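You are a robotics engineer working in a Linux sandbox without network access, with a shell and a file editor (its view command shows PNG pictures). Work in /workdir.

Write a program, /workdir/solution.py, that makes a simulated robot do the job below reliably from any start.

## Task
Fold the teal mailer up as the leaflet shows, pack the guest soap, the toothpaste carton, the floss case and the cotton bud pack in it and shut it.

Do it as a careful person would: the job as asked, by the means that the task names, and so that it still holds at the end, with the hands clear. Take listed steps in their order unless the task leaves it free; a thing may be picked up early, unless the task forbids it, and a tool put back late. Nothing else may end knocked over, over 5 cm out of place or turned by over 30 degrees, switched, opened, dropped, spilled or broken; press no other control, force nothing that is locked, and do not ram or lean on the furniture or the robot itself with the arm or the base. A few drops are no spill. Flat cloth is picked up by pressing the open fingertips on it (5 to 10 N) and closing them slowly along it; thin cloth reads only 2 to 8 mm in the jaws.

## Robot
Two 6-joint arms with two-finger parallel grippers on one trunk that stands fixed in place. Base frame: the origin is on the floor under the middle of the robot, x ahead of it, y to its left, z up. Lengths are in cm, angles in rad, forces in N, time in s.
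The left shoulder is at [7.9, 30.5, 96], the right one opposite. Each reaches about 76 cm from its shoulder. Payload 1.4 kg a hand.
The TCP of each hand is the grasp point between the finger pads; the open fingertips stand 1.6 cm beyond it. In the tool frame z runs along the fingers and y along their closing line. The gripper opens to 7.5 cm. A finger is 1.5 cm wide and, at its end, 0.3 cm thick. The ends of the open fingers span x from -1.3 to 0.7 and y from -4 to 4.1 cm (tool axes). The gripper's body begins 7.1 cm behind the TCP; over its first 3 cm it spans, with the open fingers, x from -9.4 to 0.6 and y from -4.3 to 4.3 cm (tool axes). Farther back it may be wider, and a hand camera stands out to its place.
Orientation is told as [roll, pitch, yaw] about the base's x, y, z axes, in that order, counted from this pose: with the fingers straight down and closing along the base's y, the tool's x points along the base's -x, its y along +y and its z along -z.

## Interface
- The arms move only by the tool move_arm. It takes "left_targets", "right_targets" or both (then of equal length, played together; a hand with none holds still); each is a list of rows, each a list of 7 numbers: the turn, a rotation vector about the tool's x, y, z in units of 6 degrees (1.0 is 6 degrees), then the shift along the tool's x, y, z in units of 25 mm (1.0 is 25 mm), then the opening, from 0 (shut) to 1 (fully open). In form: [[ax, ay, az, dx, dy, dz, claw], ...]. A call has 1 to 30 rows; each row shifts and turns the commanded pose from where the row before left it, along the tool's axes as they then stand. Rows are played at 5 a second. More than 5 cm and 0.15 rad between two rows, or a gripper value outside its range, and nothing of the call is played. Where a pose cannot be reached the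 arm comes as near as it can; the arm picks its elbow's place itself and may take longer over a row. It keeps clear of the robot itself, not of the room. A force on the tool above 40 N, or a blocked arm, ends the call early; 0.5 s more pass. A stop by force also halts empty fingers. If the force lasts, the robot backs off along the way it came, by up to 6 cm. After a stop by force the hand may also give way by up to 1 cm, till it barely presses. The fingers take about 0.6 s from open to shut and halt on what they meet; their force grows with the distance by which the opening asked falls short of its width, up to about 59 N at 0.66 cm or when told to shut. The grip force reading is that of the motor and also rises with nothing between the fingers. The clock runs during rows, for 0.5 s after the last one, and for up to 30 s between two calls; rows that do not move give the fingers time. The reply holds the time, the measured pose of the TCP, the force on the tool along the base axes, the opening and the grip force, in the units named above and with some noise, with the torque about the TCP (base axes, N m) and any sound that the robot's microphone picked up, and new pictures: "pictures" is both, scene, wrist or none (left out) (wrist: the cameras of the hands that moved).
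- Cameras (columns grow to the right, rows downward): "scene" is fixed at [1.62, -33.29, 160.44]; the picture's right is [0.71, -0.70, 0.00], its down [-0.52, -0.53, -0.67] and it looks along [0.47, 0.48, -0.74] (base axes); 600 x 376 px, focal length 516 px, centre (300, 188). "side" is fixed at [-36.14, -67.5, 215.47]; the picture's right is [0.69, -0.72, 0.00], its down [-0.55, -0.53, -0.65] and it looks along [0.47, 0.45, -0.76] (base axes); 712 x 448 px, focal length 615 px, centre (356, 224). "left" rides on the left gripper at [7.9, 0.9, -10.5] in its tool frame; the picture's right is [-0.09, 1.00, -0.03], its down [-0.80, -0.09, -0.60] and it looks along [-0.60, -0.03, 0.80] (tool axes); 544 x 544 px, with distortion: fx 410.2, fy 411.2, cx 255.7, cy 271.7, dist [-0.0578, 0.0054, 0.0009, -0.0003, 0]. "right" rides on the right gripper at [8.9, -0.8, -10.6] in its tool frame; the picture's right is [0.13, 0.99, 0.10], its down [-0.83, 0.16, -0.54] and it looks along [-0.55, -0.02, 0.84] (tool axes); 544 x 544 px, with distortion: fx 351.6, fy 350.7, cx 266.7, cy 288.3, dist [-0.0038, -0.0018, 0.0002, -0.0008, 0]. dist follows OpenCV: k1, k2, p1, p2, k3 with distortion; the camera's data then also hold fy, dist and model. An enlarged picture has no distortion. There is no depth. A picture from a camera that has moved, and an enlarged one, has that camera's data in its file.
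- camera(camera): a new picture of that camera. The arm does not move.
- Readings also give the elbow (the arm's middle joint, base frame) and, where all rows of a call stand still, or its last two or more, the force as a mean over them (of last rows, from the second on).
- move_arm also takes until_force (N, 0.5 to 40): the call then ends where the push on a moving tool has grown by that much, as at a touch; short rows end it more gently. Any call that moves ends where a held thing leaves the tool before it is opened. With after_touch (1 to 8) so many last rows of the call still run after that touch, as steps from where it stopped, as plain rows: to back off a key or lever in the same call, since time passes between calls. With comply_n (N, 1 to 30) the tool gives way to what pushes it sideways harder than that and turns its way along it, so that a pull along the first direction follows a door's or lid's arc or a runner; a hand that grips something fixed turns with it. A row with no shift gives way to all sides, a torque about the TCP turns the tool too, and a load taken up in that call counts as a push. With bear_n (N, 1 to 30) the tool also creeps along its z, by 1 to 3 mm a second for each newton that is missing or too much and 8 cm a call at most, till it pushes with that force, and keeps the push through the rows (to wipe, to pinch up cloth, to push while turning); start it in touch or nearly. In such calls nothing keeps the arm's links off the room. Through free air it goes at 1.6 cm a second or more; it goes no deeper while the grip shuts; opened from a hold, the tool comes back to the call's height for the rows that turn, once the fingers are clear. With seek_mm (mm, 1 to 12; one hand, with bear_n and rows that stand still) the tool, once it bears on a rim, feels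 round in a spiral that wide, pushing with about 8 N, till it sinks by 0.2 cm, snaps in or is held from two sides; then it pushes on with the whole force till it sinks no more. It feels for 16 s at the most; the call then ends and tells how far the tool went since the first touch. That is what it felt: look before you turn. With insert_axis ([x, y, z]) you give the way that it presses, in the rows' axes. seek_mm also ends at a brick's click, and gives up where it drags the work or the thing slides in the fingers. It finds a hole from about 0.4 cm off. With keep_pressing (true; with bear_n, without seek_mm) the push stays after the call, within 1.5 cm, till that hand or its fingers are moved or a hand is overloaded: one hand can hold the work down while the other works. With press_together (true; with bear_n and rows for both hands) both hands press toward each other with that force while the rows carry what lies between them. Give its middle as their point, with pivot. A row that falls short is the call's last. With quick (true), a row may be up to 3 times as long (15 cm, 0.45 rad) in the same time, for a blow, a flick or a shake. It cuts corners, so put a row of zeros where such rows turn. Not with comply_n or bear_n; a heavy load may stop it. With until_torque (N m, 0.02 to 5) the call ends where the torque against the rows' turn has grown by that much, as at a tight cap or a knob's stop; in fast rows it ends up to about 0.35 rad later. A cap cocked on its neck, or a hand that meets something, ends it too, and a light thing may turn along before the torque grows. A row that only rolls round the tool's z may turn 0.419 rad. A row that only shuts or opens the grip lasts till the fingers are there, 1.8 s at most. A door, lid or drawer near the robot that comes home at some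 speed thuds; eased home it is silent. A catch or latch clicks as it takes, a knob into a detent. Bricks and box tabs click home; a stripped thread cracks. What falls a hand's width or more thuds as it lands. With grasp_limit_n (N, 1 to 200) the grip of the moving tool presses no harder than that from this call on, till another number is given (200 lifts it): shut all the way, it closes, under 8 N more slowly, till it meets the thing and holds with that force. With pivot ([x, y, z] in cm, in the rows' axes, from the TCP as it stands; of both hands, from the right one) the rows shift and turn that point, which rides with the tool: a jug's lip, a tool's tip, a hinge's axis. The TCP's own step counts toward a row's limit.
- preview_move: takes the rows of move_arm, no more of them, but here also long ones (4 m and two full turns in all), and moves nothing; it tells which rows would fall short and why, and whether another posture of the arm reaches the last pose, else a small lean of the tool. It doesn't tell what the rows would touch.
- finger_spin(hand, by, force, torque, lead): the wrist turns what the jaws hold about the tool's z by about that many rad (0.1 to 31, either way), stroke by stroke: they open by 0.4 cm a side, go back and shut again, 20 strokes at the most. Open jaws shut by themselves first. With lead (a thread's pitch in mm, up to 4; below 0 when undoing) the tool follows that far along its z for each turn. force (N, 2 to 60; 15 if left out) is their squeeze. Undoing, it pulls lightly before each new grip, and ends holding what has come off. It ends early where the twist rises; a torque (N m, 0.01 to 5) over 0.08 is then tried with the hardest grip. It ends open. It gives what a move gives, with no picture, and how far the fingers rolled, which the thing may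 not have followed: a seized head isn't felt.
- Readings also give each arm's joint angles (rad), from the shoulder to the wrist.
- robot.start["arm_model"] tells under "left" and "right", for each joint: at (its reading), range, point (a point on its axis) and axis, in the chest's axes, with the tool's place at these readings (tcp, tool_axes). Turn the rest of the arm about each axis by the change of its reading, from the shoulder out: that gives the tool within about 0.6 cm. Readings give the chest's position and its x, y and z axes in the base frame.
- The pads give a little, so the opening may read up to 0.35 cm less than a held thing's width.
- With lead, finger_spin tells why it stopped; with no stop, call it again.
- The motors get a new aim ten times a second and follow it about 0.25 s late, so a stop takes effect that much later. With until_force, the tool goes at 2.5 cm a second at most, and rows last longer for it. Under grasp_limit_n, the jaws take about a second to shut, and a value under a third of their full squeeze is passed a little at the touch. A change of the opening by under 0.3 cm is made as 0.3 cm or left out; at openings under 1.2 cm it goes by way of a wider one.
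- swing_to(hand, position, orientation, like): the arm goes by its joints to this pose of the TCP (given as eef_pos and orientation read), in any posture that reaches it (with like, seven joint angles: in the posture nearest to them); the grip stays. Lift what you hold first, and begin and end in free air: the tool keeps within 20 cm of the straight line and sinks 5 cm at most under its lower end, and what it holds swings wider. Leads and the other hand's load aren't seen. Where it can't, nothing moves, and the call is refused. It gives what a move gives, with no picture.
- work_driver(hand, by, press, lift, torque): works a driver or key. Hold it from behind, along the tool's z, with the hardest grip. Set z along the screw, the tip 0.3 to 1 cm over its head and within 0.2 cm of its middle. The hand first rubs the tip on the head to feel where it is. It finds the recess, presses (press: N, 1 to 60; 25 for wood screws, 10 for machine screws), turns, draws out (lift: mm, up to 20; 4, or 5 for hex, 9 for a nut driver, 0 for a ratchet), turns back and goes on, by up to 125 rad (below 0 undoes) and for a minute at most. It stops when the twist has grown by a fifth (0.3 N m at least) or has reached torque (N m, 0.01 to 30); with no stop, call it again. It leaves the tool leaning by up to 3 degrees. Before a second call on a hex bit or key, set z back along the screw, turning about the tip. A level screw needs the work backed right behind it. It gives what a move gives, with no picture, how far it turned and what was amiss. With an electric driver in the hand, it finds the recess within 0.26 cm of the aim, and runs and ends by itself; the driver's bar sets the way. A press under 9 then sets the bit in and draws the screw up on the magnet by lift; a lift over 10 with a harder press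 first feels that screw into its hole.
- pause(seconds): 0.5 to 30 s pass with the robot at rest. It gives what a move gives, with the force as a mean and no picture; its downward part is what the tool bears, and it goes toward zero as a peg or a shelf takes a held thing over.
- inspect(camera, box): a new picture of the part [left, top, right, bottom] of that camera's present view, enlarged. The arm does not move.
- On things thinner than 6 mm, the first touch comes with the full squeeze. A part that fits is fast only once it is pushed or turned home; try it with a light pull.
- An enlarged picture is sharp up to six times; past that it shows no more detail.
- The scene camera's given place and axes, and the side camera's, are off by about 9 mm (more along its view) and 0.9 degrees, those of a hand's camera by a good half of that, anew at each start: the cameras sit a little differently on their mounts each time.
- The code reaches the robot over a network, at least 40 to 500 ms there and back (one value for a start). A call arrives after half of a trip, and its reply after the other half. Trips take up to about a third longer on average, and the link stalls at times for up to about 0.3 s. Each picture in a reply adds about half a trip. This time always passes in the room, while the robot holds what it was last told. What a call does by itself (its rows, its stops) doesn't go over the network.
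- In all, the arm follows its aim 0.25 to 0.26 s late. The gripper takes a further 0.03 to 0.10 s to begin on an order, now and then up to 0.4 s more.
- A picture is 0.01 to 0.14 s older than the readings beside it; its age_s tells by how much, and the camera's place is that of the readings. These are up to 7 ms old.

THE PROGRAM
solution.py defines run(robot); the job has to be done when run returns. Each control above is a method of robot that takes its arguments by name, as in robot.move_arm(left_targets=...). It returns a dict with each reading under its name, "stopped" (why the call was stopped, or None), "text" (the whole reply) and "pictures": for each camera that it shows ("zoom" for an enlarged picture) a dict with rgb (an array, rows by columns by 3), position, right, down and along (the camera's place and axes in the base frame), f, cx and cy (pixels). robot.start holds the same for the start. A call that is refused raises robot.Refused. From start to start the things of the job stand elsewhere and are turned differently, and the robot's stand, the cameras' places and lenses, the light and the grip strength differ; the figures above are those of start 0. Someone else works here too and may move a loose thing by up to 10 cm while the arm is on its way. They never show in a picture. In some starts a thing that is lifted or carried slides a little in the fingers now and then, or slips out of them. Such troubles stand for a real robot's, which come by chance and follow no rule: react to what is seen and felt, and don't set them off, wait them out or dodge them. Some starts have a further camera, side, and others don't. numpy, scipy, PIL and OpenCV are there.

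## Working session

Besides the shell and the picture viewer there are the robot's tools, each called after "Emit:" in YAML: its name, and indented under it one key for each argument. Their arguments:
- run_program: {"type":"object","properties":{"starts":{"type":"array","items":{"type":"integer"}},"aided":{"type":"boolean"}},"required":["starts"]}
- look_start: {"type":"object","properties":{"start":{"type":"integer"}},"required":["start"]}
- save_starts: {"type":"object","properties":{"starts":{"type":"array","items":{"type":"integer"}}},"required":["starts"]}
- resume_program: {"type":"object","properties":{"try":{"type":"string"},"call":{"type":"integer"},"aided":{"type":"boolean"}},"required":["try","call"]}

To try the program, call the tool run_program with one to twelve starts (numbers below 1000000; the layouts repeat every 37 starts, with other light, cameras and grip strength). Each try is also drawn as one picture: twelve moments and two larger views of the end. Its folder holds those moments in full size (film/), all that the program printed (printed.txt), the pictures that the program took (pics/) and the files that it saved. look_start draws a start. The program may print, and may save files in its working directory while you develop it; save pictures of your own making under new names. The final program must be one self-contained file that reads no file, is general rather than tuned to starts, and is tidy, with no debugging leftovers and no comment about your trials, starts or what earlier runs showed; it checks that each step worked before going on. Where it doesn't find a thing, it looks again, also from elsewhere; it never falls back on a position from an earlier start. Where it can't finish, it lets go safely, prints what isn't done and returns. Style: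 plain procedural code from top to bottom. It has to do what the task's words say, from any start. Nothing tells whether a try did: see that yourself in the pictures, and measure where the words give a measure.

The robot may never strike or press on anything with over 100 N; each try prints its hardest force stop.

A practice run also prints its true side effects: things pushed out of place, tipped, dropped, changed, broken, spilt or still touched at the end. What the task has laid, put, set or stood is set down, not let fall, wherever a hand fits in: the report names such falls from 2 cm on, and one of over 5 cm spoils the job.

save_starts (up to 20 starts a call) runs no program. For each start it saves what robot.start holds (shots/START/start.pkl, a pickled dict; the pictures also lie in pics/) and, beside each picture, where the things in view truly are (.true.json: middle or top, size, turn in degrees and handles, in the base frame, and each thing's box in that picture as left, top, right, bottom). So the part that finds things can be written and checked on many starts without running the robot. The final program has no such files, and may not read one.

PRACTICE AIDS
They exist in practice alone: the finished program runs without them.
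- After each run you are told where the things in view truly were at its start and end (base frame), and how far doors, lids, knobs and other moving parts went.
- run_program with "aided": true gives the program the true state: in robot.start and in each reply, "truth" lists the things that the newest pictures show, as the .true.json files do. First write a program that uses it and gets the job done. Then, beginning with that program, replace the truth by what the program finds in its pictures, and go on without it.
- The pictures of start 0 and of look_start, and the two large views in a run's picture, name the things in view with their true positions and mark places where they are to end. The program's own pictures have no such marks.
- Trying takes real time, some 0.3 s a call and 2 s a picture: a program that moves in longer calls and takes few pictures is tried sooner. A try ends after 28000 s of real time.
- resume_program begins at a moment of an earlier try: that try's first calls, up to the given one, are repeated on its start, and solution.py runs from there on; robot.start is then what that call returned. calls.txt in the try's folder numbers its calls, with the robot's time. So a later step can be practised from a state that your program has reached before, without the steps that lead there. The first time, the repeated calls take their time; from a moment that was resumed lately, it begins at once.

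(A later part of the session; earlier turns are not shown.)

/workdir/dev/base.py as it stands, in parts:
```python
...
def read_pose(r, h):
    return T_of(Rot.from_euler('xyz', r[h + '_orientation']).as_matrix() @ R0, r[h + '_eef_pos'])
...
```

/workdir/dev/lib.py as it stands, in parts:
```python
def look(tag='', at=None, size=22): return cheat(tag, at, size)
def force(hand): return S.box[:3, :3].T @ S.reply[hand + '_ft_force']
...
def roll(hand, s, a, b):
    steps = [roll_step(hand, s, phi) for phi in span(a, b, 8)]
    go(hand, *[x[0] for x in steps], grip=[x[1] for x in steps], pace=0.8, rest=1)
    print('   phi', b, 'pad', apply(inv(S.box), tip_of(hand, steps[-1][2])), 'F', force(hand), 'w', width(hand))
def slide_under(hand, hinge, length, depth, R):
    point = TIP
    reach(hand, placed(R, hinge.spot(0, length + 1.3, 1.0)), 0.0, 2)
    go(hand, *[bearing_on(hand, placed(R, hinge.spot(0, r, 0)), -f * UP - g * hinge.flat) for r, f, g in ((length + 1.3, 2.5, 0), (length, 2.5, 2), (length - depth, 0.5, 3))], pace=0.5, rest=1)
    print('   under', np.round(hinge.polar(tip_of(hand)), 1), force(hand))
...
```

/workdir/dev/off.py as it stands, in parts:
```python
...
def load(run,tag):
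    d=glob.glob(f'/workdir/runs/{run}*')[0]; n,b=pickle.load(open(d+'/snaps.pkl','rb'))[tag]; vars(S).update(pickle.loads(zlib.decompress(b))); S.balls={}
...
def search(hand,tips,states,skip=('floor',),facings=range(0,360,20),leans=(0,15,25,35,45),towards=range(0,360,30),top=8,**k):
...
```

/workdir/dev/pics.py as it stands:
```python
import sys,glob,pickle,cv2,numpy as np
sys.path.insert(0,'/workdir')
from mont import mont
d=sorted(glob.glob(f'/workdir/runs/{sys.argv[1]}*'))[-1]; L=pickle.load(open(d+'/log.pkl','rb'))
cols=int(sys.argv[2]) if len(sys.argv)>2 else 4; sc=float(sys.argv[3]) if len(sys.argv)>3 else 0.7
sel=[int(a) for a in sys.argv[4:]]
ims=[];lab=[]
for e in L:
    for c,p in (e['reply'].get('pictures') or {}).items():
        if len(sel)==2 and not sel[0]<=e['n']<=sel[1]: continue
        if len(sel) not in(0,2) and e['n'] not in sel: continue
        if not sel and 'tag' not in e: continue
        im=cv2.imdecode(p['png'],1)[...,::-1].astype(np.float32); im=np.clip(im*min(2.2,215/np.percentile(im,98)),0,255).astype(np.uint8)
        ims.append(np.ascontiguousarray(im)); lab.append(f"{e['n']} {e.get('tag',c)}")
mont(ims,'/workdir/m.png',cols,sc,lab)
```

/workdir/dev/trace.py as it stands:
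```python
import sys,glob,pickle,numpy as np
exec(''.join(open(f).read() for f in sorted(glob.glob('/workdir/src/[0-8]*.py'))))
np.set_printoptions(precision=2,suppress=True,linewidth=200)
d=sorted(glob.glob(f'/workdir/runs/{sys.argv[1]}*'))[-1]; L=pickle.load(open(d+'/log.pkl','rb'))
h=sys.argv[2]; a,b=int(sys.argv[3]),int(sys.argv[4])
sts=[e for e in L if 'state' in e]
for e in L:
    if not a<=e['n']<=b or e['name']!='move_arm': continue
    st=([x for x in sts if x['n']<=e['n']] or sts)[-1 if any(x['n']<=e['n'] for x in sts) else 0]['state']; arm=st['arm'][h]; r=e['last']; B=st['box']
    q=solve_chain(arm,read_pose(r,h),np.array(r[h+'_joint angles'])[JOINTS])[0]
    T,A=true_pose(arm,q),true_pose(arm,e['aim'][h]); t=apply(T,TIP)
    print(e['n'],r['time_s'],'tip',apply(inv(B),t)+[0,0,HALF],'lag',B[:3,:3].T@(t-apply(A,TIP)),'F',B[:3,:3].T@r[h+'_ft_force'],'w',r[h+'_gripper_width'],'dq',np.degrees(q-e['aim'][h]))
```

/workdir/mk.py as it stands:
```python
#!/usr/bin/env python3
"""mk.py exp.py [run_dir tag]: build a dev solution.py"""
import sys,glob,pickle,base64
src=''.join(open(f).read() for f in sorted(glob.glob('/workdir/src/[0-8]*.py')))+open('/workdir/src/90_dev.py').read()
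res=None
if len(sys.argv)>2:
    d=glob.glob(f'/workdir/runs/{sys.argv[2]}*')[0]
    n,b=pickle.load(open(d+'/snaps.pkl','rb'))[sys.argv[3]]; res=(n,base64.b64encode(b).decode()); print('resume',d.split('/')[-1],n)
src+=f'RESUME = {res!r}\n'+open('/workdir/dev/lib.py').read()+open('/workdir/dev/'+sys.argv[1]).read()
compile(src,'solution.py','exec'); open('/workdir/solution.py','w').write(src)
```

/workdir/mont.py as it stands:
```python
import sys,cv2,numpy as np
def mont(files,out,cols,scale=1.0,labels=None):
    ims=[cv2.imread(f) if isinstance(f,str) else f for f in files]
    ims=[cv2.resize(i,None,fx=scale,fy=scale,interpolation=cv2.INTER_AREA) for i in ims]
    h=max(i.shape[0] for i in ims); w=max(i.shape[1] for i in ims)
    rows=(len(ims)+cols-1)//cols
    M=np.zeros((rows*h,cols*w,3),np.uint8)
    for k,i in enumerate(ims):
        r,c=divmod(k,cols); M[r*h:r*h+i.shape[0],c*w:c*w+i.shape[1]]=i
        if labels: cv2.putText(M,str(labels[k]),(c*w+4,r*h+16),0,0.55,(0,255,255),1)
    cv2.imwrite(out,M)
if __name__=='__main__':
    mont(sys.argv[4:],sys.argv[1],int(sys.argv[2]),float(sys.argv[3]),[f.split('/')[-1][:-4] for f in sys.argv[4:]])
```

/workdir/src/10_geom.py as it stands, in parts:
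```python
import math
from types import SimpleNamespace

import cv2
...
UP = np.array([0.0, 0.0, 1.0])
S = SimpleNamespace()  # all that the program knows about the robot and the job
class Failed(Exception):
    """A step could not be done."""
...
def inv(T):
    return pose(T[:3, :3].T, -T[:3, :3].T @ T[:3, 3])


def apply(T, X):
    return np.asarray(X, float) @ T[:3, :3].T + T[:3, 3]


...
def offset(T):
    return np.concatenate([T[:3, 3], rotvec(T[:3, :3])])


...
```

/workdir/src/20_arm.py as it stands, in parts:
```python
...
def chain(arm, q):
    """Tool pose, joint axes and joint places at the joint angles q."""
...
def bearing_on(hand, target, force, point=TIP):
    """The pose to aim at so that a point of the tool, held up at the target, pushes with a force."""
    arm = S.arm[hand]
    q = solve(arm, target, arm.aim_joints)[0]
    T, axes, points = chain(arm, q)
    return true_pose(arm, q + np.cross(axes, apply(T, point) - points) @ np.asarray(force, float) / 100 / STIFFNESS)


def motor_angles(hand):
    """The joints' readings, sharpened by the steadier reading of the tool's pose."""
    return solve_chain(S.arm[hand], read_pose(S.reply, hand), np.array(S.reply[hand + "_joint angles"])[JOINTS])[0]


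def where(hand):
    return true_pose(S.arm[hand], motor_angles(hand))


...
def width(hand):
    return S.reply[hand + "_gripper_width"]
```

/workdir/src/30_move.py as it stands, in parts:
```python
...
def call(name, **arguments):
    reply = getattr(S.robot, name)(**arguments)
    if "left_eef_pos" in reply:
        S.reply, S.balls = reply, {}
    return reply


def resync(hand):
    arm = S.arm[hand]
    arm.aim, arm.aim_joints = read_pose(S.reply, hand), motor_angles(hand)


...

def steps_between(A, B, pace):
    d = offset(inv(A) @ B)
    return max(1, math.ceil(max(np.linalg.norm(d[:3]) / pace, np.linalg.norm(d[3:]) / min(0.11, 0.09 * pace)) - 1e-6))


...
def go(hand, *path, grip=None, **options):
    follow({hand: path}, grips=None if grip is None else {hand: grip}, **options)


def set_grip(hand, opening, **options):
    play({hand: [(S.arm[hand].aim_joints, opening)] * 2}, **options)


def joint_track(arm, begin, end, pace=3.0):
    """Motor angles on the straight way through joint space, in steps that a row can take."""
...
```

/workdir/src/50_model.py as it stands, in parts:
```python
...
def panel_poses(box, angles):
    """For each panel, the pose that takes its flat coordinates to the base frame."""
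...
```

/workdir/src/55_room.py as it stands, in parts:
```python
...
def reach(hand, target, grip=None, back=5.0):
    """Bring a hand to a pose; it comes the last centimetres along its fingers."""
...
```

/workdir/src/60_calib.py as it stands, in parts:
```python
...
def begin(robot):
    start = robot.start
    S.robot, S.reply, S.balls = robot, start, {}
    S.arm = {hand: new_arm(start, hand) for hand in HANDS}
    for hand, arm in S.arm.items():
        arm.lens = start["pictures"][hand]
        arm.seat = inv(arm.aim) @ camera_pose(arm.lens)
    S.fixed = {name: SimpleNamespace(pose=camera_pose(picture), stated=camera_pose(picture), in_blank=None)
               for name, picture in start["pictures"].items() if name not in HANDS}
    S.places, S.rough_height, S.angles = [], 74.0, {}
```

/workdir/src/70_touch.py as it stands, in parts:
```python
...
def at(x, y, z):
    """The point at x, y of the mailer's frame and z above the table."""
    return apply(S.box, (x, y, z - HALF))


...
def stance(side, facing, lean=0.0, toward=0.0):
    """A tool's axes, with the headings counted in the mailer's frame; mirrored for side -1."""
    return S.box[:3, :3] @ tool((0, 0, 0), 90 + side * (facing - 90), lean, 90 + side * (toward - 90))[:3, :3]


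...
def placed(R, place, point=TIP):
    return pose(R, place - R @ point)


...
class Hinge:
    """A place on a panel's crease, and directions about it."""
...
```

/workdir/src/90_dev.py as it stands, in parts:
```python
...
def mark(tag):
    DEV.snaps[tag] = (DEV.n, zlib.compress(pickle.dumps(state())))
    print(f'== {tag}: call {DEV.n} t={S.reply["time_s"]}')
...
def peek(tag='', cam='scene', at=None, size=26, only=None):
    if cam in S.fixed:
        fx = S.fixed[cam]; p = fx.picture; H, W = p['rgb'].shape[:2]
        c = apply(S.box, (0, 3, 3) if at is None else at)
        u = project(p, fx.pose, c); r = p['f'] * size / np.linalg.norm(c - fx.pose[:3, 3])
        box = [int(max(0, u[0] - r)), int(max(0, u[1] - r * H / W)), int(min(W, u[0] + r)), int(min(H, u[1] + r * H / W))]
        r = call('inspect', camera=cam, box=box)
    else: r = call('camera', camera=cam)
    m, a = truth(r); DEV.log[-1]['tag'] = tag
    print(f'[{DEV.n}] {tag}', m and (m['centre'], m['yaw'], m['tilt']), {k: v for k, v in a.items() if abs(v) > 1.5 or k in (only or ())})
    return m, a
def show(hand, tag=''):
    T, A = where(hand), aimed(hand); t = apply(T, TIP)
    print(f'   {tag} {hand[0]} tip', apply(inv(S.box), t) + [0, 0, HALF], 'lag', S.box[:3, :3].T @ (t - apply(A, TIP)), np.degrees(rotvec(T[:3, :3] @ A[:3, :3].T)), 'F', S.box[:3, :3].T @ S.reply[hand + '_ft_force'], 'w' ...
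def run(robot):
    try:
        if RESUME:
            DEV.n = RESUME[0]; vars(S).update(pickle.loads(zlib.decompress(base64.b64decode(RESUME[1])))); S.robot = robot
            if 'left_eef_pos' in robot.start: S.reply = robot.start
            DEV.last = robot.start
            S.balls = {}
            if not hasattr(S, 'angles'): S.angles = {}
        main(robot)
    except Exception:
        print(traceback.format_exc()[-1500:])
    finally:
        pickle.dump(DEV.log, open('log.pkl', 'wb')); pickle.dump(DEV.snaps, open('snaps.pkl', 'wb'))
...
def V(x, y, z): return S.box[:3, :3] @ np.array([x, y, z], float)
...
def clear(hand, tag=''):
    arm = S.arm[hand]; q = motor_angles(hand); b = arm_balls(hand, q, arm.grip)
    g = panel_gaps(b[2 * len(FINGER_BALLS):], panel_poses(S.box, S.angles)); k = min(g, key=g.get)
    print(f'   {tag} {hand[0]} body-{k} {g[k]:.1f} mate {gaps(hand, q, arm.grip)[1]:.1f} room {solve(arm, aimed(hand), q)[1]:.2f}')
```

Emit:
resume_program:
  try: "041_start12"
  call: 241
  aided: true

```text
start 12: the program ran to its end; ended at 617 s after 77 calls; force stops 0; side effects: kit box right side is still touched; kit box right inner is still touched; picture: runs/042_start12/film.png
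truly, at the start (base frame, cm): teal mailer middle [43.4, -0.2, 73.6], turned -156.0 degrees; guest soap middle [31.8, -34.0, 74.5], turned 145.0 degrees; teal mailer inside top [43.6, -0.6, 73.8], turned -156.0 degrees; toothpaste carton middle [44.9, 27.2, 74.5], turned 177.0 degrees; floss case middle [40.2, -30.4, 74.3], turned -172.0 degrees; cotton bud pack middle [28.5, 38.1, 74.4], turned 172.0 degrees; teal mailer right front ear middle [28.3, 2.8, 73.6], turned to -0.0 degrees (shut 90.0, open 0.0); teal mailer front wall middle [39.8, 8.0, 73.6], turned to 0.0 degrees (shut 90.0, open 0.0); teal mailer right back ear middle [35.4, -13.3, 73.6], turned to 0.0 degrees (shut 90.0, open 0.0); teal mailer right wall top middle [28.0, -6.9, 73.6], turned to 0.0 degrees (shut 90.0, open 0.0); teal mailer right outer wall middle [31.1, -5.6, 73.6], turned to -0.0 degrees (shut 90.0, open 0.0); teal mailer right inner wall middle [25.0, -8.3, 73.6], turned to 0.0 degrees (shut 90.0, open 0.0); teal mailer right lid wing middle [40.1, -21.1, 73.6], turned to 0.0 degrees (shut 90.0, open 0.0); teal mailer back wall middle [47.0, -8.4, 73.6], turned to -0.0 degrees (shut 90.0, open 0.0); teal mailer left front ear middle [51.4, 13.0, 73.6], turned to -0.0 degrees (shut 90.0, open 0.0); teal mailer lid middle [50.5, -16.4, 73.6], turned to -0.0 degrees (shut 90.0, open 0.0)
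truly, at the end (base frame, cm): teal mailer middle [42.5, -0.4, 73.6], turned -94.0 degrees; guest soap middle [31.8, -34.0, 74.5], turned 145.0 degrees; teal mailer inside top [42.9, -0.4, 73.8], turned -94.0 degrees; toothpaste carton middle [44.9, 27.2, 74.5], turned 177.0 degrees; floss case middle [40.2, -30.4, 74.3], turned -172.0 degrees; cotton bud pack middle [28.5, 38.1, 74.4], turned 172.0 degrees; teal mailer right inner wall middle [42.0, -7.9, 78.1], turned to 89.2 degrees (shut 90.0, open 0.0); teal mailer right wall top middle [41.8, -10.3, 80.0], turned to 43.3 degrees (shut 90.0, open 0.0); teal mailer right outer wall middle [41.8, -10.6, 76.7], turned to 91.2 degrees (shut 90.0, open 0.0); teal mailer right front ear middle [38.1, -9.8, 76.9], turned to 96.1 degrees (shut 90.0, open 0.0); teal mailer right back ear middle [45.9, -10.4, 77.1], turned to 95.1 degrees (shut 90.0, open 0.0); teal mailer left front ear middle [39.4, 9.9, 76.9], turned to 88.5 degrees (shut 90.0, open 0.0); teal mailer left back ear middle [47.2, 9.3, 77.1], turned to 89.4 degrees (shut 90.0, open 0.0); teal mailer left outer wall middle [43.4, 13.0, 73.6], turned to 0.0 degrees (shut 90.0, open 0.0); teal mailer front wall middle [36.1, 0.0, 76.6], turned to 81.2 degrees (shut 90.0, open 0.0); teal mailer back wall middle [49.1, -0.8, 76.6], turned to 75.7 degrees (shut 90.0, open 0.0)
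truly, parts that move: teal mailer right front ear turns from 90 (shut) to 0 (open) degrees: -0 at the start, -22.9 to 155.9 on the way, 96.1 at the end; teal mailer front wall turns from 90 (shut) to 0 (open) degrees: 0 at the start, 0 to 144.5 on the way, 81.2 at the end; teal mailer right back ear turns from 90 (shut) to 0 (open) degrees: 0 at the start, -36 to 154.9 on the way, 95.1 at the end; teal mailer right wall top turns from 90 (shut) to 0 (open) degrees: 0 at the start, -0.7 to 60 on the way, 43.3 at the end; teal mailer right outer wall turns from 90 (shut) to 0 (open) degrees: -0 at the start, -0 to 92 on the way, 91.2 at the end; teal mailer right inner wall turns from 90 (shut) to 0 (open) degrees: 0 at the start, 0 to 89.2 on the way, 89.2 at the end; teal mailer right lid wing turns from 90 (shut) to 0 (open) degrees: 0 at the start, 0 to 0.1 on the way, 0.1 at the end; teal mailer back wall turns from 90 (shut) to 0 (open) degrees: -0 at the start, -0 to 148.8 on the way, 75.7 at the end
ck': 75.1, 'right front ear': 88.1}
== prised: call 307 t=597.5
   under [12.3  0.7] [ 9.95 -0.31  3.  ]
[311] under ([42.5, -0.4, 73.6], -94.0, 0) {'right inner': 8.6, 'left front ear': 88.5, 'left back ear': 89.4, 'front': 81.3, 'back': 75.1, 'right front ear': 88.1}
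   phi 108 pad [ 8.86 -0.85 10.65] F [ 0.92 -0.24  0.9 ] w 0.0
[313] 108 ([42.5, -0.4, 73.6], -94.0, 0) {'right inner': 16.9, 'right rim': 7.5, 'left front ear': 88.5, 'left back ear': 89.4, 'front': 81.3, 'right outer': 90.4, 'right front ear': 90.1, 'back': 75.1, 'right back ear': 90.5}
== 108: call 313 t=610.0
   phi 150 pad [ 6.07 -0.9   8.97] F [0.03 1.   1.5 ] w 6.29
[315] 150 ([42.5, -0.4, 73.6], -94.0, 0) {'right rim': 33.2, 'right inner': 28.5, 'right outer': 92.0, 'right front ear': 102.5, 'left front ear': 88.5, 'left back ear': 89.4, 'right back ear': 96.9, 'front': 81.3, 'back': 75.0}
== 150: call 315 t=612.5
   phi 185 pad [ 5.88 -0.89  6.17] F [ 2.02 -0.16  3.3 ] w 5.72
[317] 185 ([42.5, -0.4, 73.6], -94.0, 0) {'right rim': 60.0, 'right inner': 37.8, 'right outer': 91.1, 'right front ear': 95.5, 'left front ear': 88.5, 'right back ear': 99.7, 'left back ear': 89.4, 'front': 81.3, 'back': 75.6}
== 185: call 317 t=614.5
  !! 318 stopped in row 6 (right hand): the held thing left the tool; the commanded pose is now the measured one []
Traceback (most recent call last):
  File "solution.py", line 1128, in run
    main(robot)
    ~~~~^^^^^^^
  File "solution.py", line 1218, in main
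    roll(hand, s, a, b); L(str(b)); a = b; mark(str(b))
    ~~~~^^^^^^^^^^^^^^^
  File "solution.py", line 1200, in roll
    go(hand, *[x[0] for x in steps], grip=[x[1] for x in steps], pace=0.8, rest=1)
    ~~^^^^^^^^^^^^^^^^^^^^^^^^^^^^^^^^^^^^^^^^^^^^^^^^^^^^^^^^^^^^^^^^^^^^^^^^^^^^
  File "solution.py", line 283, in go
    follow({hand: path}, grips=None if grip is None else {hand: grip}, **options)
    ~~~~~~^^^^^^^^^^^^^^^^^^^^^^^^^^^^^^^^^^^^^^^^^^^^^^^^^^^^^^^^^^^^^^^^^^^^^^^
  File "solution.py", line 279, in follow
    play({hand: track + track[-1:] * rest for hand, track in tracks.items()}, **options)
    ~~~~^^^^^^^^^^^^^^^^^^^^^^^^^^^^^^^^^^^^^^^^^^^^^^^^^^^^^^^^^^^^^^^^^^^^^^^^^^^^^^^^
  File "solution.py", line 254, in play
    raise Failed("a move was cut short: " + (reply["stopped"] or next(str(reply[key]) for key in reply if "reach" in key)))
<run_path>.Failed: a move was cut short: stopped in row 6 (right hand): the held thing left the tool; the commanded pose is now the measured one
```

```bash
cd /workdir && head -c 3300 runs/042_start12/printed.txt | sed "s/right /R/g; s/left /L/g; s/'//g"; python3 dev/pics.py 042 2 1 311 317; ls runs/042_start12/film
```

```text
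   short -8 [  4.6 153.5] [-0.47 -1.61  0.9 ]
[250] over ([41.8, 0.1, 73.6], -90.0, 0) {Lback ear: 158.2, back: 75.0, front: 85.8, Rfront ear: -10.2, Rback ear: -17.9, Lfront ear: -10.2}
[253] Lback ear ([41.8, 0.1, 73.6], -90.0, 0) {front: 85.8, Lback ear: 89.5, Lfront ear: -10.2, Rfront ear: -10.2, back: 75.0, Rback ear: -17.9}
   short 0 [  4.5 145.3] [-1.8 -2.7  1.4]
[259] over ([42.4, -0.4, 73.6], -94.0, 0) {Lfront ear: 156.3, front: 79.7, Lback ear: 89.4, Rfront ear: -10.2, back: 75.2, Rback ear: -17.9}
[262] Lfront ear ([42.4, -0.4, 73.6], -94.0, 0) {Lfront ear: 88.5, front: 79.7, Rfront ear: -10.2, back: 75.2, Rback ear: -17.9, Lback ear: 89.4}
== lears: call 266 t=519.4
   short -2 [  4.8 146.6] [ 0.43 -1.87  0.6 ]
[275] over ([42.4, -0.4, 73.6], -94.0, 0) {Rback ear: 154.9, Lfront ear: 88.5, Lback ear: 89.4, back: 75.1, front: 79.7, Rfront ear: -10.2}
[278] Rback ear ([42.4, -0.4, 73.6], -94.0, 0) {Lfront ear: 88.5, Lback ear: 89.4, Rback ear: 87.4, front: 79.7, Rfront ear: -10.2, back: 75.1}
   short -7 [  4.3 152.3] [ 0.21 -0.19  0.5 ]
[284] over ([42.4, -0.4, 73.6], -94.0, 0) {Rfront ear: 155.9, Lfront ear: 88.5, Lback ear: 89.4, front: 81.8, Rback ear: 87.4, back: 75.1}
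[287] Rfront ear ([42.4, -0.4, 73.6], -94.0, 0) {Lfront ear: 88.5, Lback ear: 89.4, Rfront ear: 88.2, front: 81.3, back: 75.1, Rback ear: 87.4}
== ears: call 287 t=570.4
   prise 12 39 6.4 0.8
[307] prised ([42.5, -0.4, 73.6], -94.0, 0) {Lfront ear: 88.5, Rinner: 8.4, Lback ear: 89.4, front: 81.3, back: 75.1, Rfront ear: 88.1}
== prised: call 307 t=597.5
   under [12.3  0.7] [ 9.95 -0.31  3.  ]
[311] under ([42.5, -0.4, 73.6], -94.0, 0) {Rinner: 8.6, Lfront ear: 88.5, Lback ear: 89.4, front: 81.3, back: 75.1, Rfront ear: 88.1}
   phi 108 pad [ 8.86 -0.85 10.65] F [ 0.92 -0.24  0.9 ] w 0.0
[313] 108 ([42.5, -0.4, 73.6], -94.0, 0) {Rinner: 16.9, Rrim: 7.5, Lfront ear: 88.5, Lback ear: 89.4, front: 81.3, Router: 90.4, Rfront ear: 90.1, back: 75.1, Rback ear: 90.5}
== 108: call 313 t=610.0
   phi 150 pad [ 6.07 -0.9   8.97] F [0.03 1.   1.5 ] w 6.29
[315] 150 ([42.5, -0.4, 73.6], -94.0, 0) {Rrim: 33.2, Rinner: 28.5, Router: 92.0, Rfront ear: 102.5, Lfront ear: 88.5, Lback ear: 89.4, Rback ear: 96.9, front: 81.3, back: 75.0}
== 150: call 315 t=612.5
   phi 185 pad [ 5.88 -0.89  6.17] F [ 2.02 -0.16  3.3 ] w 5.72
[317] 185 ([42.5, -0.4, 73.6], -94.0, 0) {Rrim: 60.0, Rinner: 37.8, Router: 91.1, Rfront ear: 95.5, Lfront ear: 88.5, Rback ear: 99.7, Lback ear: 89.4, front: 81.3, back: 75.6}
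== 185: call 317 t=614.5
  !! 318 stopped in row 6 (Rhand): the held thing Lthe tool; the commanded pose is now the measured one []
Traceback (most recent call last):
  File "solution.py", line 1128, in run
    main(robot)
    ~~~~^^^^^^^
  File "solution.py", line 1218, in main
    roll(hand, s, a, b); L(str(b));00_275s.png
01_290s.png
02_335s.png
03_352s.png
04_372s.png
05_420s.png
06_444s.png
07_494s.png
08_526s.png
09_555s.png
10_617s.png
11_617s.png
```

View /workdir/m.png

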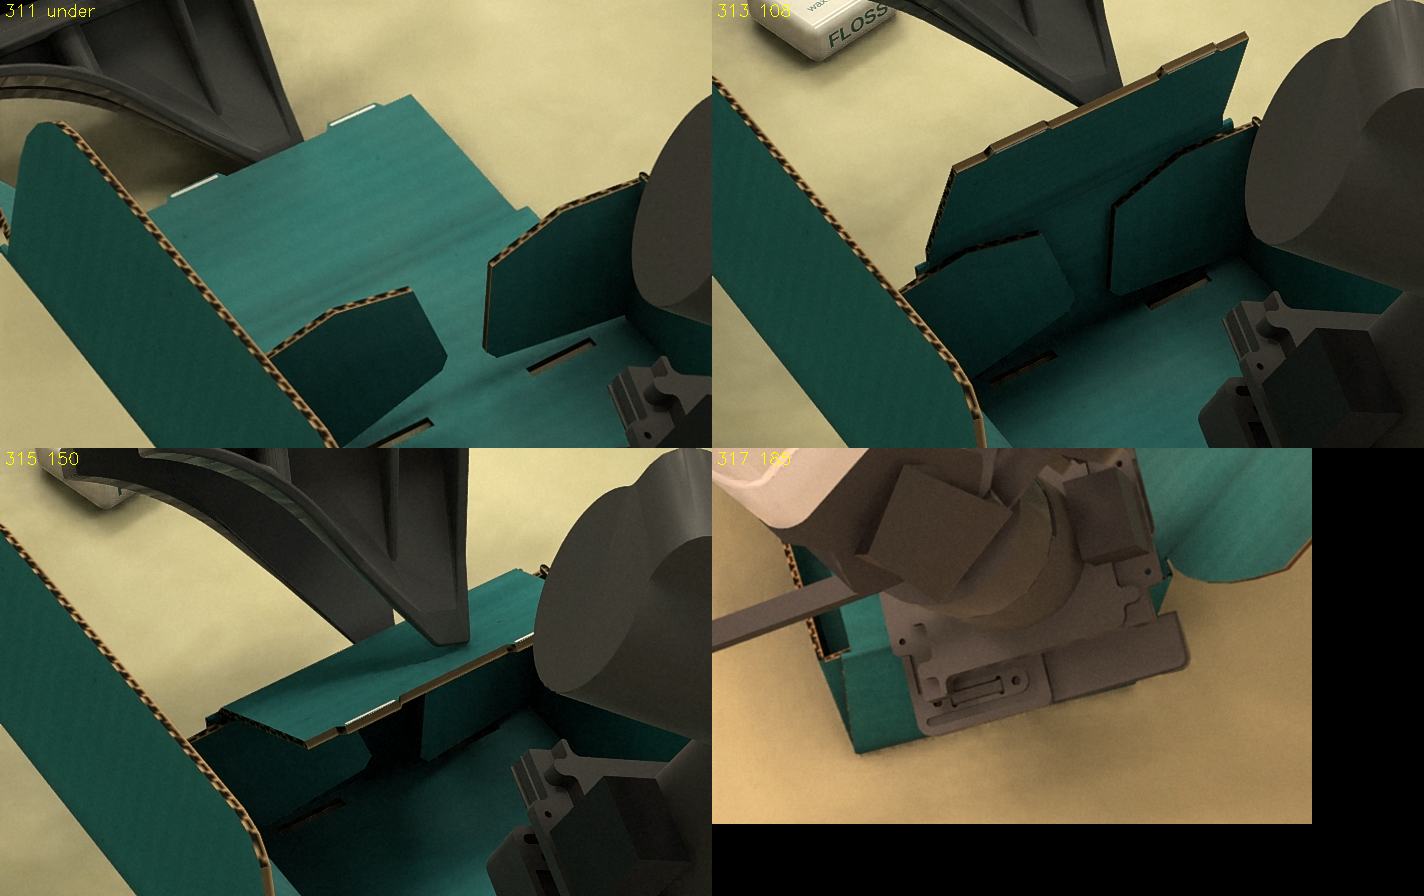

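```bash
cd /workdir && python3 dev/trace.py 042 left 314 319; python3 dev/trace.py 042 right 314 319; python3 dev/trace.py 042 right 242 262;  python3 dev/trace.py 039 right 130 150; python3 - <<'E'
import pickle
L=pickle.load(open('/workdir/runs/042_start12/log.pkl','rb'))
print(L[-1]['reply']['text'])
L=pickle.load(open('/workdir/runs/039_start12/log.pkl','rb'))
for e in L[-3:]: print(e['n'],e['reply']['stopped'],e['reply']['right_ft_force'],e['reply']['right_eef_pos'])
L=pickle.load(open('/workdir/runs/040_start12/log.pkl','rb'))
for e in L[-3:]: print(e['n'],e['last']['stopped'],e['last']['left_ft_force'],e['last']['left_eef_pos'])
E
```

```text
314 612.5 tip [-5.49  0.11  0.62] lag [3.44 6.09 5.38] F [-0.92 -2.67 17.4 ] w 0.0 dq [-0.32 -4.65 -2.66 -6.87 -1.82  0.82]
316 614.5 tip [-5.49  0.11  0.62] lag [3.44 6.09 5.38] F [-0.45 -2.24 17.5 ] w 0.0 dq [-0.32 -4.65 -2.66 -6.87 -1.82  0.82]
318 616.8 tip [-5.08  0.54  0.97] lag [3.85 6.53 5.74] F [ 0.22  1.22 -0.3 ] w 0.0 dq [-0.39 -4.7  -2.77 -8.08 -2.49  1.18]
314 612.5 tip [ 8.49 -0.89  7.11] lag [-0.68  0.38  1.11] F [0.03 1.   1.5 ] w 6.29 dq [ 0.1  -0.97 -0.02 -1.28 -1.54  0.72]
316 614.5 tip [ 8.36 -0.91  4.88] lag [-0.69  0.63  1.3 ] F [ 2.02 -0.16  3.3 ] w 5.72 dq [-0.12 -1.42 -0.   -1.19 -1.36  0.62]
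318 616.8 tip [ 8.7  -0.85  3.9 ] lag [1.1  0.14 0.91] F [ 0.63 -0.46  0.8 ] w 3.83 dq [-0.58 -2.35  0.55  2.19  1.92  0.17]
242 463.6 tip [ 6.87 -2.33  5.66] lag [0.22 0.02 0.12] F [ 0.51 -0.29  1.1 ] w 0.0 dq [-0.12 -0.35  0.03  0.45  0.28 -0.37]
243 465.0 tip [ 5.28 -0.39  1.45] lag [ 0.27 -0.39 -0.  ] F [ 1.02 -0.98  1.3 ] w 0.0 dq [ 0.13 -0.6   0.84  0.16  0.32 -0.09]
244 468.4 tip [ 5.41 -0.49  0.44] lag [-4.44  5.7   5.07] F [ 1.41 -0.48 15.8 ] w 0.0 dq [ 0.21 -4.86 -2.13 -8.07 -1.05  0.84]
245 472.1 tip [ 5.41 -0.48  0.44] lag [-4.44  5.71  5.07] F [ 0.41 -0.69 16.  ] w 0.0 dq [ 0.22 -4.86 -2.14 -8.07 -0.98  0.94]
246 473.4 tip [ 5.42 -0.47  0.44] lag [-4.43  5.72  5.07] F [ 0.43 -1.79 15.2 ] w 0.0 dq [ 0.2  -4.85 -2.15 -8.06 -0.99  0.92]
247 480.1 tip [ 5.42 -0.47  0.44] lag [-4.43  5.72  5.07] F [ 0.61 -0.39 16.4 ] w 0.0 dq [ 0.2  -4.85 -2.15 -8.06 -0.99  0.92]
248 481.5 tip [ 5.41 -0.47  0.44] lag [-4.44  5.72  5.07] F [ 0.92 -1.28 15.5 ] w 0.0 dq [ 0.22 -4.85 -2.16 -8.05 -0.98  0.93]
251 487.4 tip [ 5.41 -0.47  0.44] lag [-4.44  5.72  5.07] F [ 1.22 -0.88 14.9 ] w 0.0 dq [ 0.22 -4.85 -2.16 -8.05 -0.98  0.93]
252 488.8 tip [ 5.41 -0.47  0.44] lag [-4.44  5.72  5.07] F [ 0.71 -0.79 16.2 ] w 0.0 dq [ 0.22 -4.85 -2.16 -8.06 -0.98  0.93]
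254 492.8 tip [ 5.5  -0.66  0.44] lag [-4.34  5.8   5.07] F [ 1.4 -0.1 15.5] w 0.0 dq [ 0.22 -4.85 -2.16 -8.06 -0.98  0.93]
255 494.0 tip [ 5.5  -0.66  0.44] lag [-4.34  5.8   5.07] F [ 1.2 -1.1 15.3] w 0.0 dq [ 0.22 -4.85 -2.16 -8.06 -0.98  0.93]
256 500.6 tip [ 5.78 -0.46  0.43] lag [-4.06  6.    5.06] F [ 1.1 -0.3 18.1] w 0.0 dq [ 0.12 -4.87 -2.11 -8.14 -0.14  0.83]
257 502.0 tip [ 5.78 -0.46  0.43] lag [-4.06  6.    5.06] F [ 1.9 -1.5 18.1] w 0.0 dq [ 0.12 -4.87 -2.11 -8.14 -0.14  0.83]
260 507.2 tip [ 5.78 -0.46  0.43] lag [-4.06  6.    5.06] F [ 2.5 -1.8 16.1] w 0.0 dq [ 0.12 -4.87 -2.11 -8.14 -0.14  0.83]
261 508.6 tip [ 5.78 -0.46  0.44] lag [-4.06  6.    5.07] F [ 1.9 -1.4 17. ] w 0.0 dq [ 0.12 -4.89 -2.11 -8.12 -0.14  0.83]
time_s: 616.8
left_eef_pos: [43.02, 5.46, 74.87]
left_orientation: [-0.32, -0.488, -0.144]
left_ft_force: [1.2, -0.3, -0.3]
left_moment: [-0.02, -0.02, 0.02]
left_gripper_width: 0.0
left_gripper_force: 34.6
left_joint angles: [0.503, 0.691, 0.0, 1.986, -0.098, 1.433, 0.318]
left_elbow: [22.5, 20.9, 116.29]
right_eef_pos: [40.36, -9.02, 78.75]
right_orientation: [0.338, -0.396, -0.199]
right_ft_force: [-0.5, -0.6, 0.8]
right_moment: [0.05, -0.01, 0.0]
right_gripper_width: 3.83
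right_gripper_force: 2.6
right_joint angles: [0.471, 0.471, 0.0, 2.143, 0.012, 1.536, 0.609]
right_elbow: [18.5, -23.61, 119.5]
right joints allow a turn about the tool's z of: [1.396, -2.793]
chest position: [0.02, -0.01, 95.98]
chest axes: [[1.0, 0.0, 0.0], [0.0, 1.0, 0.0], [0.0, 0.0, 1.0]]
stopped in row 6 (right hand): the held thing left the tool; the commanded pose is now the measured one
140 None [-1.9, -2.2, 1.1] [34.97, 3.82, 76.44]
141 None [0.0, 0.7, 21.3] [34.9, 3.71, 75.2]
142 stopped in row 14 (left hand): the arm was blocked (arm near the other arm); the commanded pose is now the measured one [0.6, -0.4, 5.9] [35.07, 3.97, 75.64]
179 None [-1.8, 1.7, 21.3] [37.42, 10.05, 75.13]
180 None [-1.8, 1.7, 21.3] [37.42, 10.05, 75.13]
181 stopped in row 17 (right hand): the force on the tool passed its limit at 40 N (the readings are from after the stop); the commanded pose is now the measured one [-0.1, -0.6, 0.4] [37.34, 11.03, 75.6]Traceback (most recent call last):
  File "/workdir/dev/trace.py", line 9, in <module>
    st=([x for x in sts if x['n']<=e['n']] or sts)[-1 if any(x['n']<=e['n'] for x in sts) else 0]['state']; arm=st['arm'][h]; r=e['last']; B=st['box']
       ~~~~~~~~~~~~~~~~~~~~~~~~~~~~~~~~~~~~~~~~~~~^^^^^^^^^^^^^^^^^^^^^^^^^^^^^^^^^^^^^^^^^^^^^^^
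IndexError: list index out of range
```

```bash
cd /workdir && python3 - <<'E'
p='src/30_move.py'; s=open(p).read()
i=s.index('def resync'); j=s.index('def steps_between')
s=s[:i]+'''def resync():
    """After a stop the robot aims where it is."""
    for hand, arm in S.arm.items():
        arm.aim, arm.aim_joints = read_pose(S.reply, hand), motor_angles(hand)


def play(tracks, **options):
    """Play lists of (motor angles, opening), one for each moving hand."""
    while any(tracks.values()):
        count, rows = min(30, max(len(track) for track in tracks.values())), {}
        for hand, track in tracks.items():
            arm, rows[hand + "_targets"] = S.arm[hand], []
            for i in range(count):
                q, grip = track[i] if i < len(track) else (arm.aim_joints, arm.grip)
                T = chain(arm, q)[0]
                step = offset(inv(arm.aim) @ T)
                rows[hand + "_targets"].append([*map(float, step[3:] / math.radians(6)), *map(float, step[:3] / 2.5), float(grip)])
                arm.aim, arm.aim_joints, arm.grip = T, q, grip
        reply = call("move_arm", pictures="none", **rows, **options)
        trouble = reply["stopped"] or next((str(reply[key]) for key in reply if "reach" in key), None)
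        if not trouble:
            tracks = {hand: track[count:] for hand, track in tracks.items()}
            continue
        row = re.search(r"row (\\d+)", trouble)
        done = int(row[1]) if row else count
        tracks = {hand: tracks.get(hand, [])[done:] or [(arm.aim_joints, arm.grip)] for hand, arm in S.arm.items()}
        resync()
        if S.held or "left the tool" not in trouble:
            raise Failed("a move was cut short: " + trouble)
        tracks = {hand: [(q, track[0][1]) for q in joint_track(S.arm[hand], S.arm[hand].aim_joints, track[0][0])] + track[1:]
                  for hand, track in tracks.items()}


'''+s[j:]
open(p,'w').write(s)
p='src/10_geom.py'; s=open(p).read(); s=s.replace('import math\n','import math\nimport re\n',1); open(p,'w').write(s)
p='src/60_calib.py'; s=open(p).read(); s=s.replace("S.robot, S.reply, S.balls = robot, start, {}","S.robot, S.reply, S.balls, S.held = robot, start, {}, None"); open(p,'w').write(s)
p='src/90_dev.py'; s=open(p).read()
s=s.replace("            S.balls = {}\n","            S.balls = {}; S.held = getattr(S, 'held', None)\n")
s=s.replace("""{k: v for k, v in a.items() if abs(v) > 1.5 or k in (only or ())})""","""brief({k: v for k, v in a.items() if abs(v - S.angles.get(k, 0)) > 0.6 or k in (only or ())}))""")
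s+='''def brief(a): return ' '.join(f"{k.replace('right ', 'R').replace('left ', 'L').replace(' ear', 'E')}={v:.1f}" for k, v in sorted(a.items()))
'''
open(p,'w').write(s)
E
cat >> dev/lib.py <<'E'
def square(hand, s, which):
    name = ('right ' if s > 0 else 'left ') + which + ' ear'
    top = apply(panel_poses(S.box, S.angles)[name], (13.0 * s, 11.62 * (1 if which == 'back' else -1), 0))
    R = stance(s, 100, 55, 165); p = top + V(-0.8 * s, 0, 0)
    low = at(9.2 * s, 2.6 * (1 if which == 'back' else -1), 5.2)
    reach(hand, placed(R, p + 1.0 * UP), 0.0, 4); clear(hand)
    go(hand, bearing_on(hand, placed(R, low), -3 * UP), pace=0.5, rest=1); look('down', at=(s * 9, 0, 3), size=14); show(hand)
    go(hand, placed(R, low + 2.5 * UP), pace=1); look('square', at=(s * 9, 0, 3), size=14)
E
cat > dev/x27.py <<'E'
def main(robot):
    hand, s = 'right', 1; L = lambda t: (look(t, at=(11, 0, 4), size=12))
    square(hand, s, 'back'); square(hand, s, 'front'); mark('square')
    slide_under(hand, Hinge('right outer', -0.5), 12.83, 1.6, stance(s, 90, 48, 180))
    a = 30
    for b in (108, 150, 185, 225, 250, 270):
        roll(hand, s, a, b); L(str(b)); a = b; mark(str(b))
    set_grip(hand, 0.0, grasp_limit_n=20); print(width(hand)); L('shut'); mark('shut')
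    go(hand, where(hand)); set_grip(hand, 0.5); L('open')
E
./mk.py x27.py 042 prised
```

```text
resume 042_start12 307
```

Emit:
resume_program:
  try: "042_start12"
  call: 307
  aided: true

```text
start 12: the program ran to its end; ended at 638 s after 32 calls; force stops 0; side effects: kit box is still touched; kit box right inner is still touched; picture: runs/043_start12/film.png
truly, at the start (base frame, cm): teal mailer middle [43.4, -0.2, 73.6], turned -156.0 degrees; guest soap middle [31.8, -34.0, 74.5], turned 145.0 degrees; teal mailer inside top [43.6, -0.6, 73.8], turned -156.0 degrees; toothpaste carton middle [44.9, 27.2, 74.5], turned 177.0 degrees; floss case middle [40.2, -30.4, 74.3], turned -172.0 degrees; cotton bud pack middle [28.5, 38.1, 74.4], turned 172.0 degrees; teal mailer right front ear middle [28.3, 2.8, 73.6], turned to -0.0 degrees (shut 90.0, open 0.0); teal mailer front wall middle [39.8, 8.0, 73.6], turned to 0.0 degrees (shut 90.0, open 0.0); teal mailer right back ear middle [35.4, -13.3, 73.6], turned to 0.0 degrees (shut 90.0, open 0.0); teal mailer right wall top middle [28.0, -6.9, 73.6], turned to 0.0 degrees (shut 90.0, open 0.0); teal mailer right outer wall middle [31.1, -5.6, 73.6], turned to -0.0 degrees (shut 90.0, open 0.0); teal mailer right inner wall middle [25.0, -8.3, 73.6], turned to 0.0 degrees (shut 90.0, open 0.0); teal mailer right lid wing middle [40.1, -21.1, 73.6], turned to 0.0 degrees (shut 90.0, open 0.0); teal mailer back wall middle [47.0, -8.4, 73.6], turned to -0.0 degrees (shut 90.0, open 0.0); teal mailer left front ear middle [51.4, 13.0, 73.6], turned to -0.0 degrees (shut 90.0, open 0.0); teal mailer lid middle [50.5, -16.4, 73.6], turned to -0.0 degrees (shut 90.0, open 0.0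)
truly, at the end (base frame, cm): teal mailer middle [42.5, -0.4, 73.6], turned -94.0 degrees; guest soap middle [31.8, -34.0, 74.5], turned 145.0 degrees; teal mailer inside top [42.9, -0.4, 73.8], turned -94.0 degrees; toothpaste carton middle [44.9, 27.2, 74.5], turned 177.0 degrees; floss case middle [40.2, -30.3, 74.3], turned -173.0 degrees; cotton bud pack middle [28.5, 38.1, 74.4], turned 172.0 degrees; teal mailer right inner wall middle [42.0, -8.5, 77.2], turned to 53.0 degrees (shut 90.0, open 0.0); teal mailer right outer wall middle [41.8, -10.8, 76.7], turned to 88.6 degrees (shut 90.0, open 0.0); teal mailer right front ear middle [38.4, -10.2, 76.7], turned to 89.4 degrees (shut 90.0, open 0.0); teal mailer right wall top middle [41.8, -10.5, 79.7], turned to 95.2 degrees (shut 90.0, open 0.0); teal mailer right back ear middle [45.3, -10.6, 76.7], turned to 89.4 degrees (shut 90.0, open 0.0); teal mailer left front ear middle [39.7, 9.9, 76.7], turned to 88.5 degrees (shut 90.0, open 0.0); teal mailer left back ear middle [46.6, 9.4, 76.7], turned to 89.4 degrees (shut 90.0, open 0.0); teal mailer left outer wall middle [43.4, 13.0, 73.6], turned to 0.0 degrees (shut 90.0, open 0.0); teal mailer front wall middle [36.4, 0.0, 76.7], turned to 86.6 degrees (shut 90.0, open 0.0); teal mailer back wall middle [48.6, -0.8, 76.7], turned to 85.9 degrees (shut 90.0, open 0.0)
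truly, parts that move: teal mailer right front ear turns from 90 (shut) to 0 (open) degrees: -0 at the start, -10.2 to 155.9 on the way, 89.4 at the end; teal mailer front wall turns from 90 (shut) to 0 (open) degrees: 0 at the start, 0 to 92.3 on the way, 86.6 at the end; teal mailer right back ear turns from 90 (shut) to 0 (open) degrees: 0 at the start, -17.9 to 154.9 on the way, 89.4 at the end; teal mailer right wall top turns from 90 (shut) to 0 (open) degrees: 0 at the start, -0.7 to 97.6 on the way, 95.2 at the end; teal mailer right outer wall turns from 90 (shut) to 0 (open) degrees: -0 at the start, -0 to 90.4 on the way, 88.6 at the end; teal mailer right inner wall turns from 90 (shut) to 0 (open) degrees: 0 at the start, 0 to 63.3 on the way, 53 at the end; teal mailer right lid wing turns from 90 (shut) to 0 (open) degrees: 0 at the start, -0.7 to 0.1 on the way, -0.7 at the end; teal mailer back wall turns from 90 (shut) to 0 (open) degrees: -0 at the start, -0 to 85.9 on the way, 85.9 at the end
    r body-right wing 3.2 mate 13.8 room 0.68
[311] down ([42.5, -0.4, 73.6], -94.0, 0) back=84.2 RbackE=92.5
    r tip [9.21 2.43 5.66] lag [-0.59  0.41  1.81] [ 2.52 -1.8   0.93] F [ 0.39 -1.28  4.7 ] w 0.0
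[313] square ([42.5, -0.4, 73.6], -94.0, 0) back=84.9 RbackE=87.4
    r body-right wing 6.6 mate 13.2 room 0.71
[317] down ([42.5, -0.4, 73.6], -94.0, 0) front=92.3 RfrontE=90.8
    r tip [ 9.12 -2.7   5.78] lag [-0.69  0.45  1.77] [ 2.64 -2.37  0.74] F [ 0.45 -0.77  4.4 ] w 0.0
[319] square ([42.5, -0.4, 73.6], -94.0, 0) front=86.7 RfrontE=87.9
== square: call 319 t=611.7
   under [12.3  0.8] [9.22 1.45 2.5 ]
   phi 108 pad [ 8.95 -0.86 10.47] F [1.83 1.03 0.  ] w 0.0
[324] 108 ([42.5, -0.4, 73.6], -94.0, 0) RbackE=90.0 RfrontE=90.0 Rinner=16.8 Router=90.4 Rrim=7.6
== 108: call 324 t=624.2
   phi 150 pad [ 6.15 -0.81  8.89] F [ 0.33 -0.38  1.8 ] w 6.37
[326] 150 ([42.5, -0.4, 73.6], -94.0, 0) Rinner=28.9 Rrim=35.6
== 150: call 326 t=627.3
   phi 185 pad [ 5.93 -0.83  5.94] F [ 0.53 -0.46  2.3 ] w 5.72
[328] 185 ([42.5, -0.4, 73.6], -94.0, 0) Rinner=29.9 Rrim=70.7
== 185: call 328 t=629.3
   phi 225 pad [ 6.77 -0.87  3.8 ] F [ 4.43 -1.7   4.  ] w 3.86
[330] 225 ([42.5, -0.4, 73.6], -94.0, 0) Rinner=38.7 Rrim=95.1
== 225: call 330 t=631.2
   phi 250 pad [ 8.02 -0.83  2.81] F [ 5.78 -2.4   3.3 ] w 2.3
[332] 250 ([42.5, -0.4, 73.6], -94.0, 0) Rinner=61.6 Rrim=97.4
== 250: call 332 t=633.0
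   phi 270 pad [ 8.75 -0.78  2.7 ] F [ 9.65 -1.83  2.3 ] w 2.13
[334] 270 ([42.5, -0.4, 73.6], -94.0, 0) Rinner=62.9 Router=89.5
== 270: call 334 t=634.5
2.16
[336] shut ([42.5, -0.4, 73.6], -94.0, 0) 
== shut: call 336 t=635.7
[339] open ([42.5, -0.4, 73.6], -94.0, 0) Rinner=53.0 Router=88.6 Rrim=95.2
```

```bash
cd /workdir && cat > dev/x28.py <<'E'
def main(robot):
    hand, s = 'right', 1; L = lambda t: (look(t, at=(9, 0, 2), size=9))
    L('270'); peek('l', 'left'); peek('r', 'right')
    for f in (25, 32, 40, 50, 200):
        set_grip(hand, 0.0, grasp_limit_n=f); call('pause', seconds=1); print(f, width(hand), S.reply['right_gripper_force'], force(hand)); L('shut')
    peek('r', 'right')
    go(hand, where(hand)); set_grip(hand, 0.6); L('open'); peek('r', 'right')
E
./mk.py x28.py 043 270
```

```text
resume 043_start12 334
```

Emit:
resume_program:
  try: "043_start12"
  call: 334
  aided: true

```text
start 12: the program ran to its end; ended at 652 s after 23 calls; force stops 0; side effects: kit box is still touched; kit box right inner is still touched; picture: runs/044_start12/film.png
truly, at the start (base frame, cm): teal mailer middle [43.4, -0.2, 73.6], turned -156.0 degrees; guest soap middle [31.8, -34.0, 74.5], turned 145.0 degrees; teal mailer inside top [43.6, -0.6, 73.8], turned -156.0 degrees; toothpaste carton middle [44.9, 27.2, 74.5], turned 177.0 degrees; floss case middle [40.2, -30.4, 74.3], turned -172.0 degrees; cotton bud pack middle [28.5, 38.1, 74.4], turned 172.0 degrees; teal mailer right front ear middle [28.3, 2.8, 73.6], turned to -0.0 degrees (shut 90.0, open 0.0); teal mailer front wall middle [39.8, 8.0, 73.6], turned to 0.0 degrees (shut 90.0, open 0.0); teal mailer right back ear middle [35.4, -13.3, 73.6], turned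 to 0.0 degrees (shut 90.0, open 0.0); teal mailer right wall top middle [28.0, -6.9, 73.6], turned to 0.0 degrees (shut 90.0, open 0.0); teal mailer right outer wall middle [31.1, -5.6, 73.6], turned to -0.0 degrees (shut 90.0, open 0.0); teal mailer right inner wall middle [25.0, -8.3, 73.6], turned to 0.0 degrees (shut 90.0, open 0.0); teal mailer right lid wing middle [40.1, -21.1, 73.6], turned to 0.0 degrees (shut 90.0, open 0.0); teal mailer back wall middle [47.0, -8.4, 73.6], turned to -0.0 degrees (shut 90.0, open 0.0); teal mailer left front ear middle [51.4, 13.0, 73.6], turned to -0.0 degrees (shut 90.0, open 0.0); teal mailer lid middle [50.5, -16.4, 73.6], turned to -0.0 degrees (shut 90.0, open 0.0)
truly, at the end (base frame, cm): teal mailer middle [42.5, -0.3, 73.6], turned -94.0 degrees; guest soap middle [31.8, -34.0, 74.5], turned 145.0 degrees; toothpaste carton middle [44.9, 27.2, 74.5], turned 177.0 degrees; floss case middle [40.2, -30.3, 74.3], turned -173.0 degrees; cotton bud pack middle [28.5, 38.1, 74.4], turned 172.0 degrees; teal mailer right inner wall middle [42.0, -8.6, 77.5], turned to 79.7 degrees (shut 90.0, open 0.0); teal mailer right outer wall middle [41.8, -10.8, 76.7], turned to 87.4 degrees (shut 90.0, open 0.0); teal mailer right front ear middle [38.4, -10.1, 76.7], turned to 89.2 degrees (shut 90.0, open 0.0); teal mailer right wall top middle [41.9, -10.6, 79.9], turned to 69.8 degrees (shut 90.0, open 0.0); teal mailer right back ear middle [45.4, -10.6, 76.7], turned to 89.2 degrees (shut 90.0, open 0.0); teal mailer left front ear middle [39.7, 9.9, 76.7], turned to 88.4 degrees (shut 90.0, open 0.0); teal mailer left back ear middle [46.7, 9.4, 76.7], turned to 89.3 degrees (shut 90.0, open 0.0); teal mailer left outer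 wall middle [43.4, 13.0, 73.6], turned to 0.0 degrees (shut 90.0, open 0.0); teal mailer front wall middle [36.5, 0.1, 76.7], turned to 86.4 degrees (shut 90.0, open 0.0); teal mailer back wall middle [48.6, -0.7, 76.7], turned to 85.8 degrees (shut 90.0, open 0.0); teal mailer left wall top middle [43.6, 16.4, 73.6], turned to 0.2 degrees (shut 90.0, open 0.0)
truly, parts that move: teal mailer right front ear turns from 90 (shut) to 0 (open) degrees: -0 at the start, -0 to 90.8 on the way, 89.2 at the end; teal mailer front wall turns from 90 (shut) to 0 (open) degrees: 0 at the start, 0 to 92.3 on the way, 86.4 at the end; teal mailer right back ear turns from 90 (shut) to 0 (open) degrees: 0 at the start, 0 to 92.5 on the way, 89.2 at the end; teal mailer right wall top turns from 90 (shut) to 0 (open) degrees: 0 at the start, -0.7 to 97.6 on the way, 69.8 at the end; teal mailer right outer wall turns from 90 (shut) to 0 (open) degrees: -0 at the start, -0 to 90.4 on the way, 87.4 at the end; teal mailer right inner wall turns from 90 (shut) to 0 (open) degrees: 0 at the start, 0 to 111.1 on the way, 79.7 at the end; teal mailer right lid wing turns from 90 (shut) to 0 (open) degrees: 0 at the start, -0.7 to 0.1 on the way, -0.7 at the end; teal mailer back wall turns from 90 (shut) to 0 (open) degrees: -0 at the start, -0 to 85.8 on the way, 85.8 at the end
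[335] 270 ([42.5, -0.4, 73.6], -94.0, 0) 
[336] l ([42.5, -0.4, 73.6], -94.0, 0) 
[337] r ([42.5, -0.4, 73.6], -94.0, 0) 
25 2.13 26.2 [ 6.78 -2.33  4.  ]
[340] shut ([42.5, -0.4, 73.6], -94.0, 0) Rinner=63.9
32 2.11 29.8 [ 7.12 -1.51  5.2 ]
[343] shut ([42.5, -0.4, 73.6], -94.0, 0) Rinner=65.8 Rrim=95.6
40 2.05 38.8 [ 8.09 -2.44  7.6 ]
[346] shut ([42.5, -0.4, 73.6], -94.0, 0) Rinner=69.1 Rrim=93.1
50 1.84 39.6 [ 7.5  -2.58  8.  ]
[349] shut ([42.5, -0.4, 73.6], -94.0, 0) Rinner=84.0 Router=90.4 Rrim=81.6
200 1.78 37.5 [ 7.61 -2.78  8.5 ]
[352] shut ([42.5, -0.4, 73.6], -94.0, 0) Rinner=86.1 Rrim=80.3
[353] r ([42.5, -0.4, 73.6], -94.0, 0) 
[356] open ([42.5, -0.3, 73.6], -94.0, 0) RbackE=89.2 RfrontE=89.2 Rinner=79.7 Router=87.4 Rrim=69.8
[357] r ([42.5, -0.3, 73.6], -94.0, 0)
```

```bash
cd /workdir && python3 dev/pics.py 044 3 0.9 335 336 337 352 356 357
```

```text
(no output)
```

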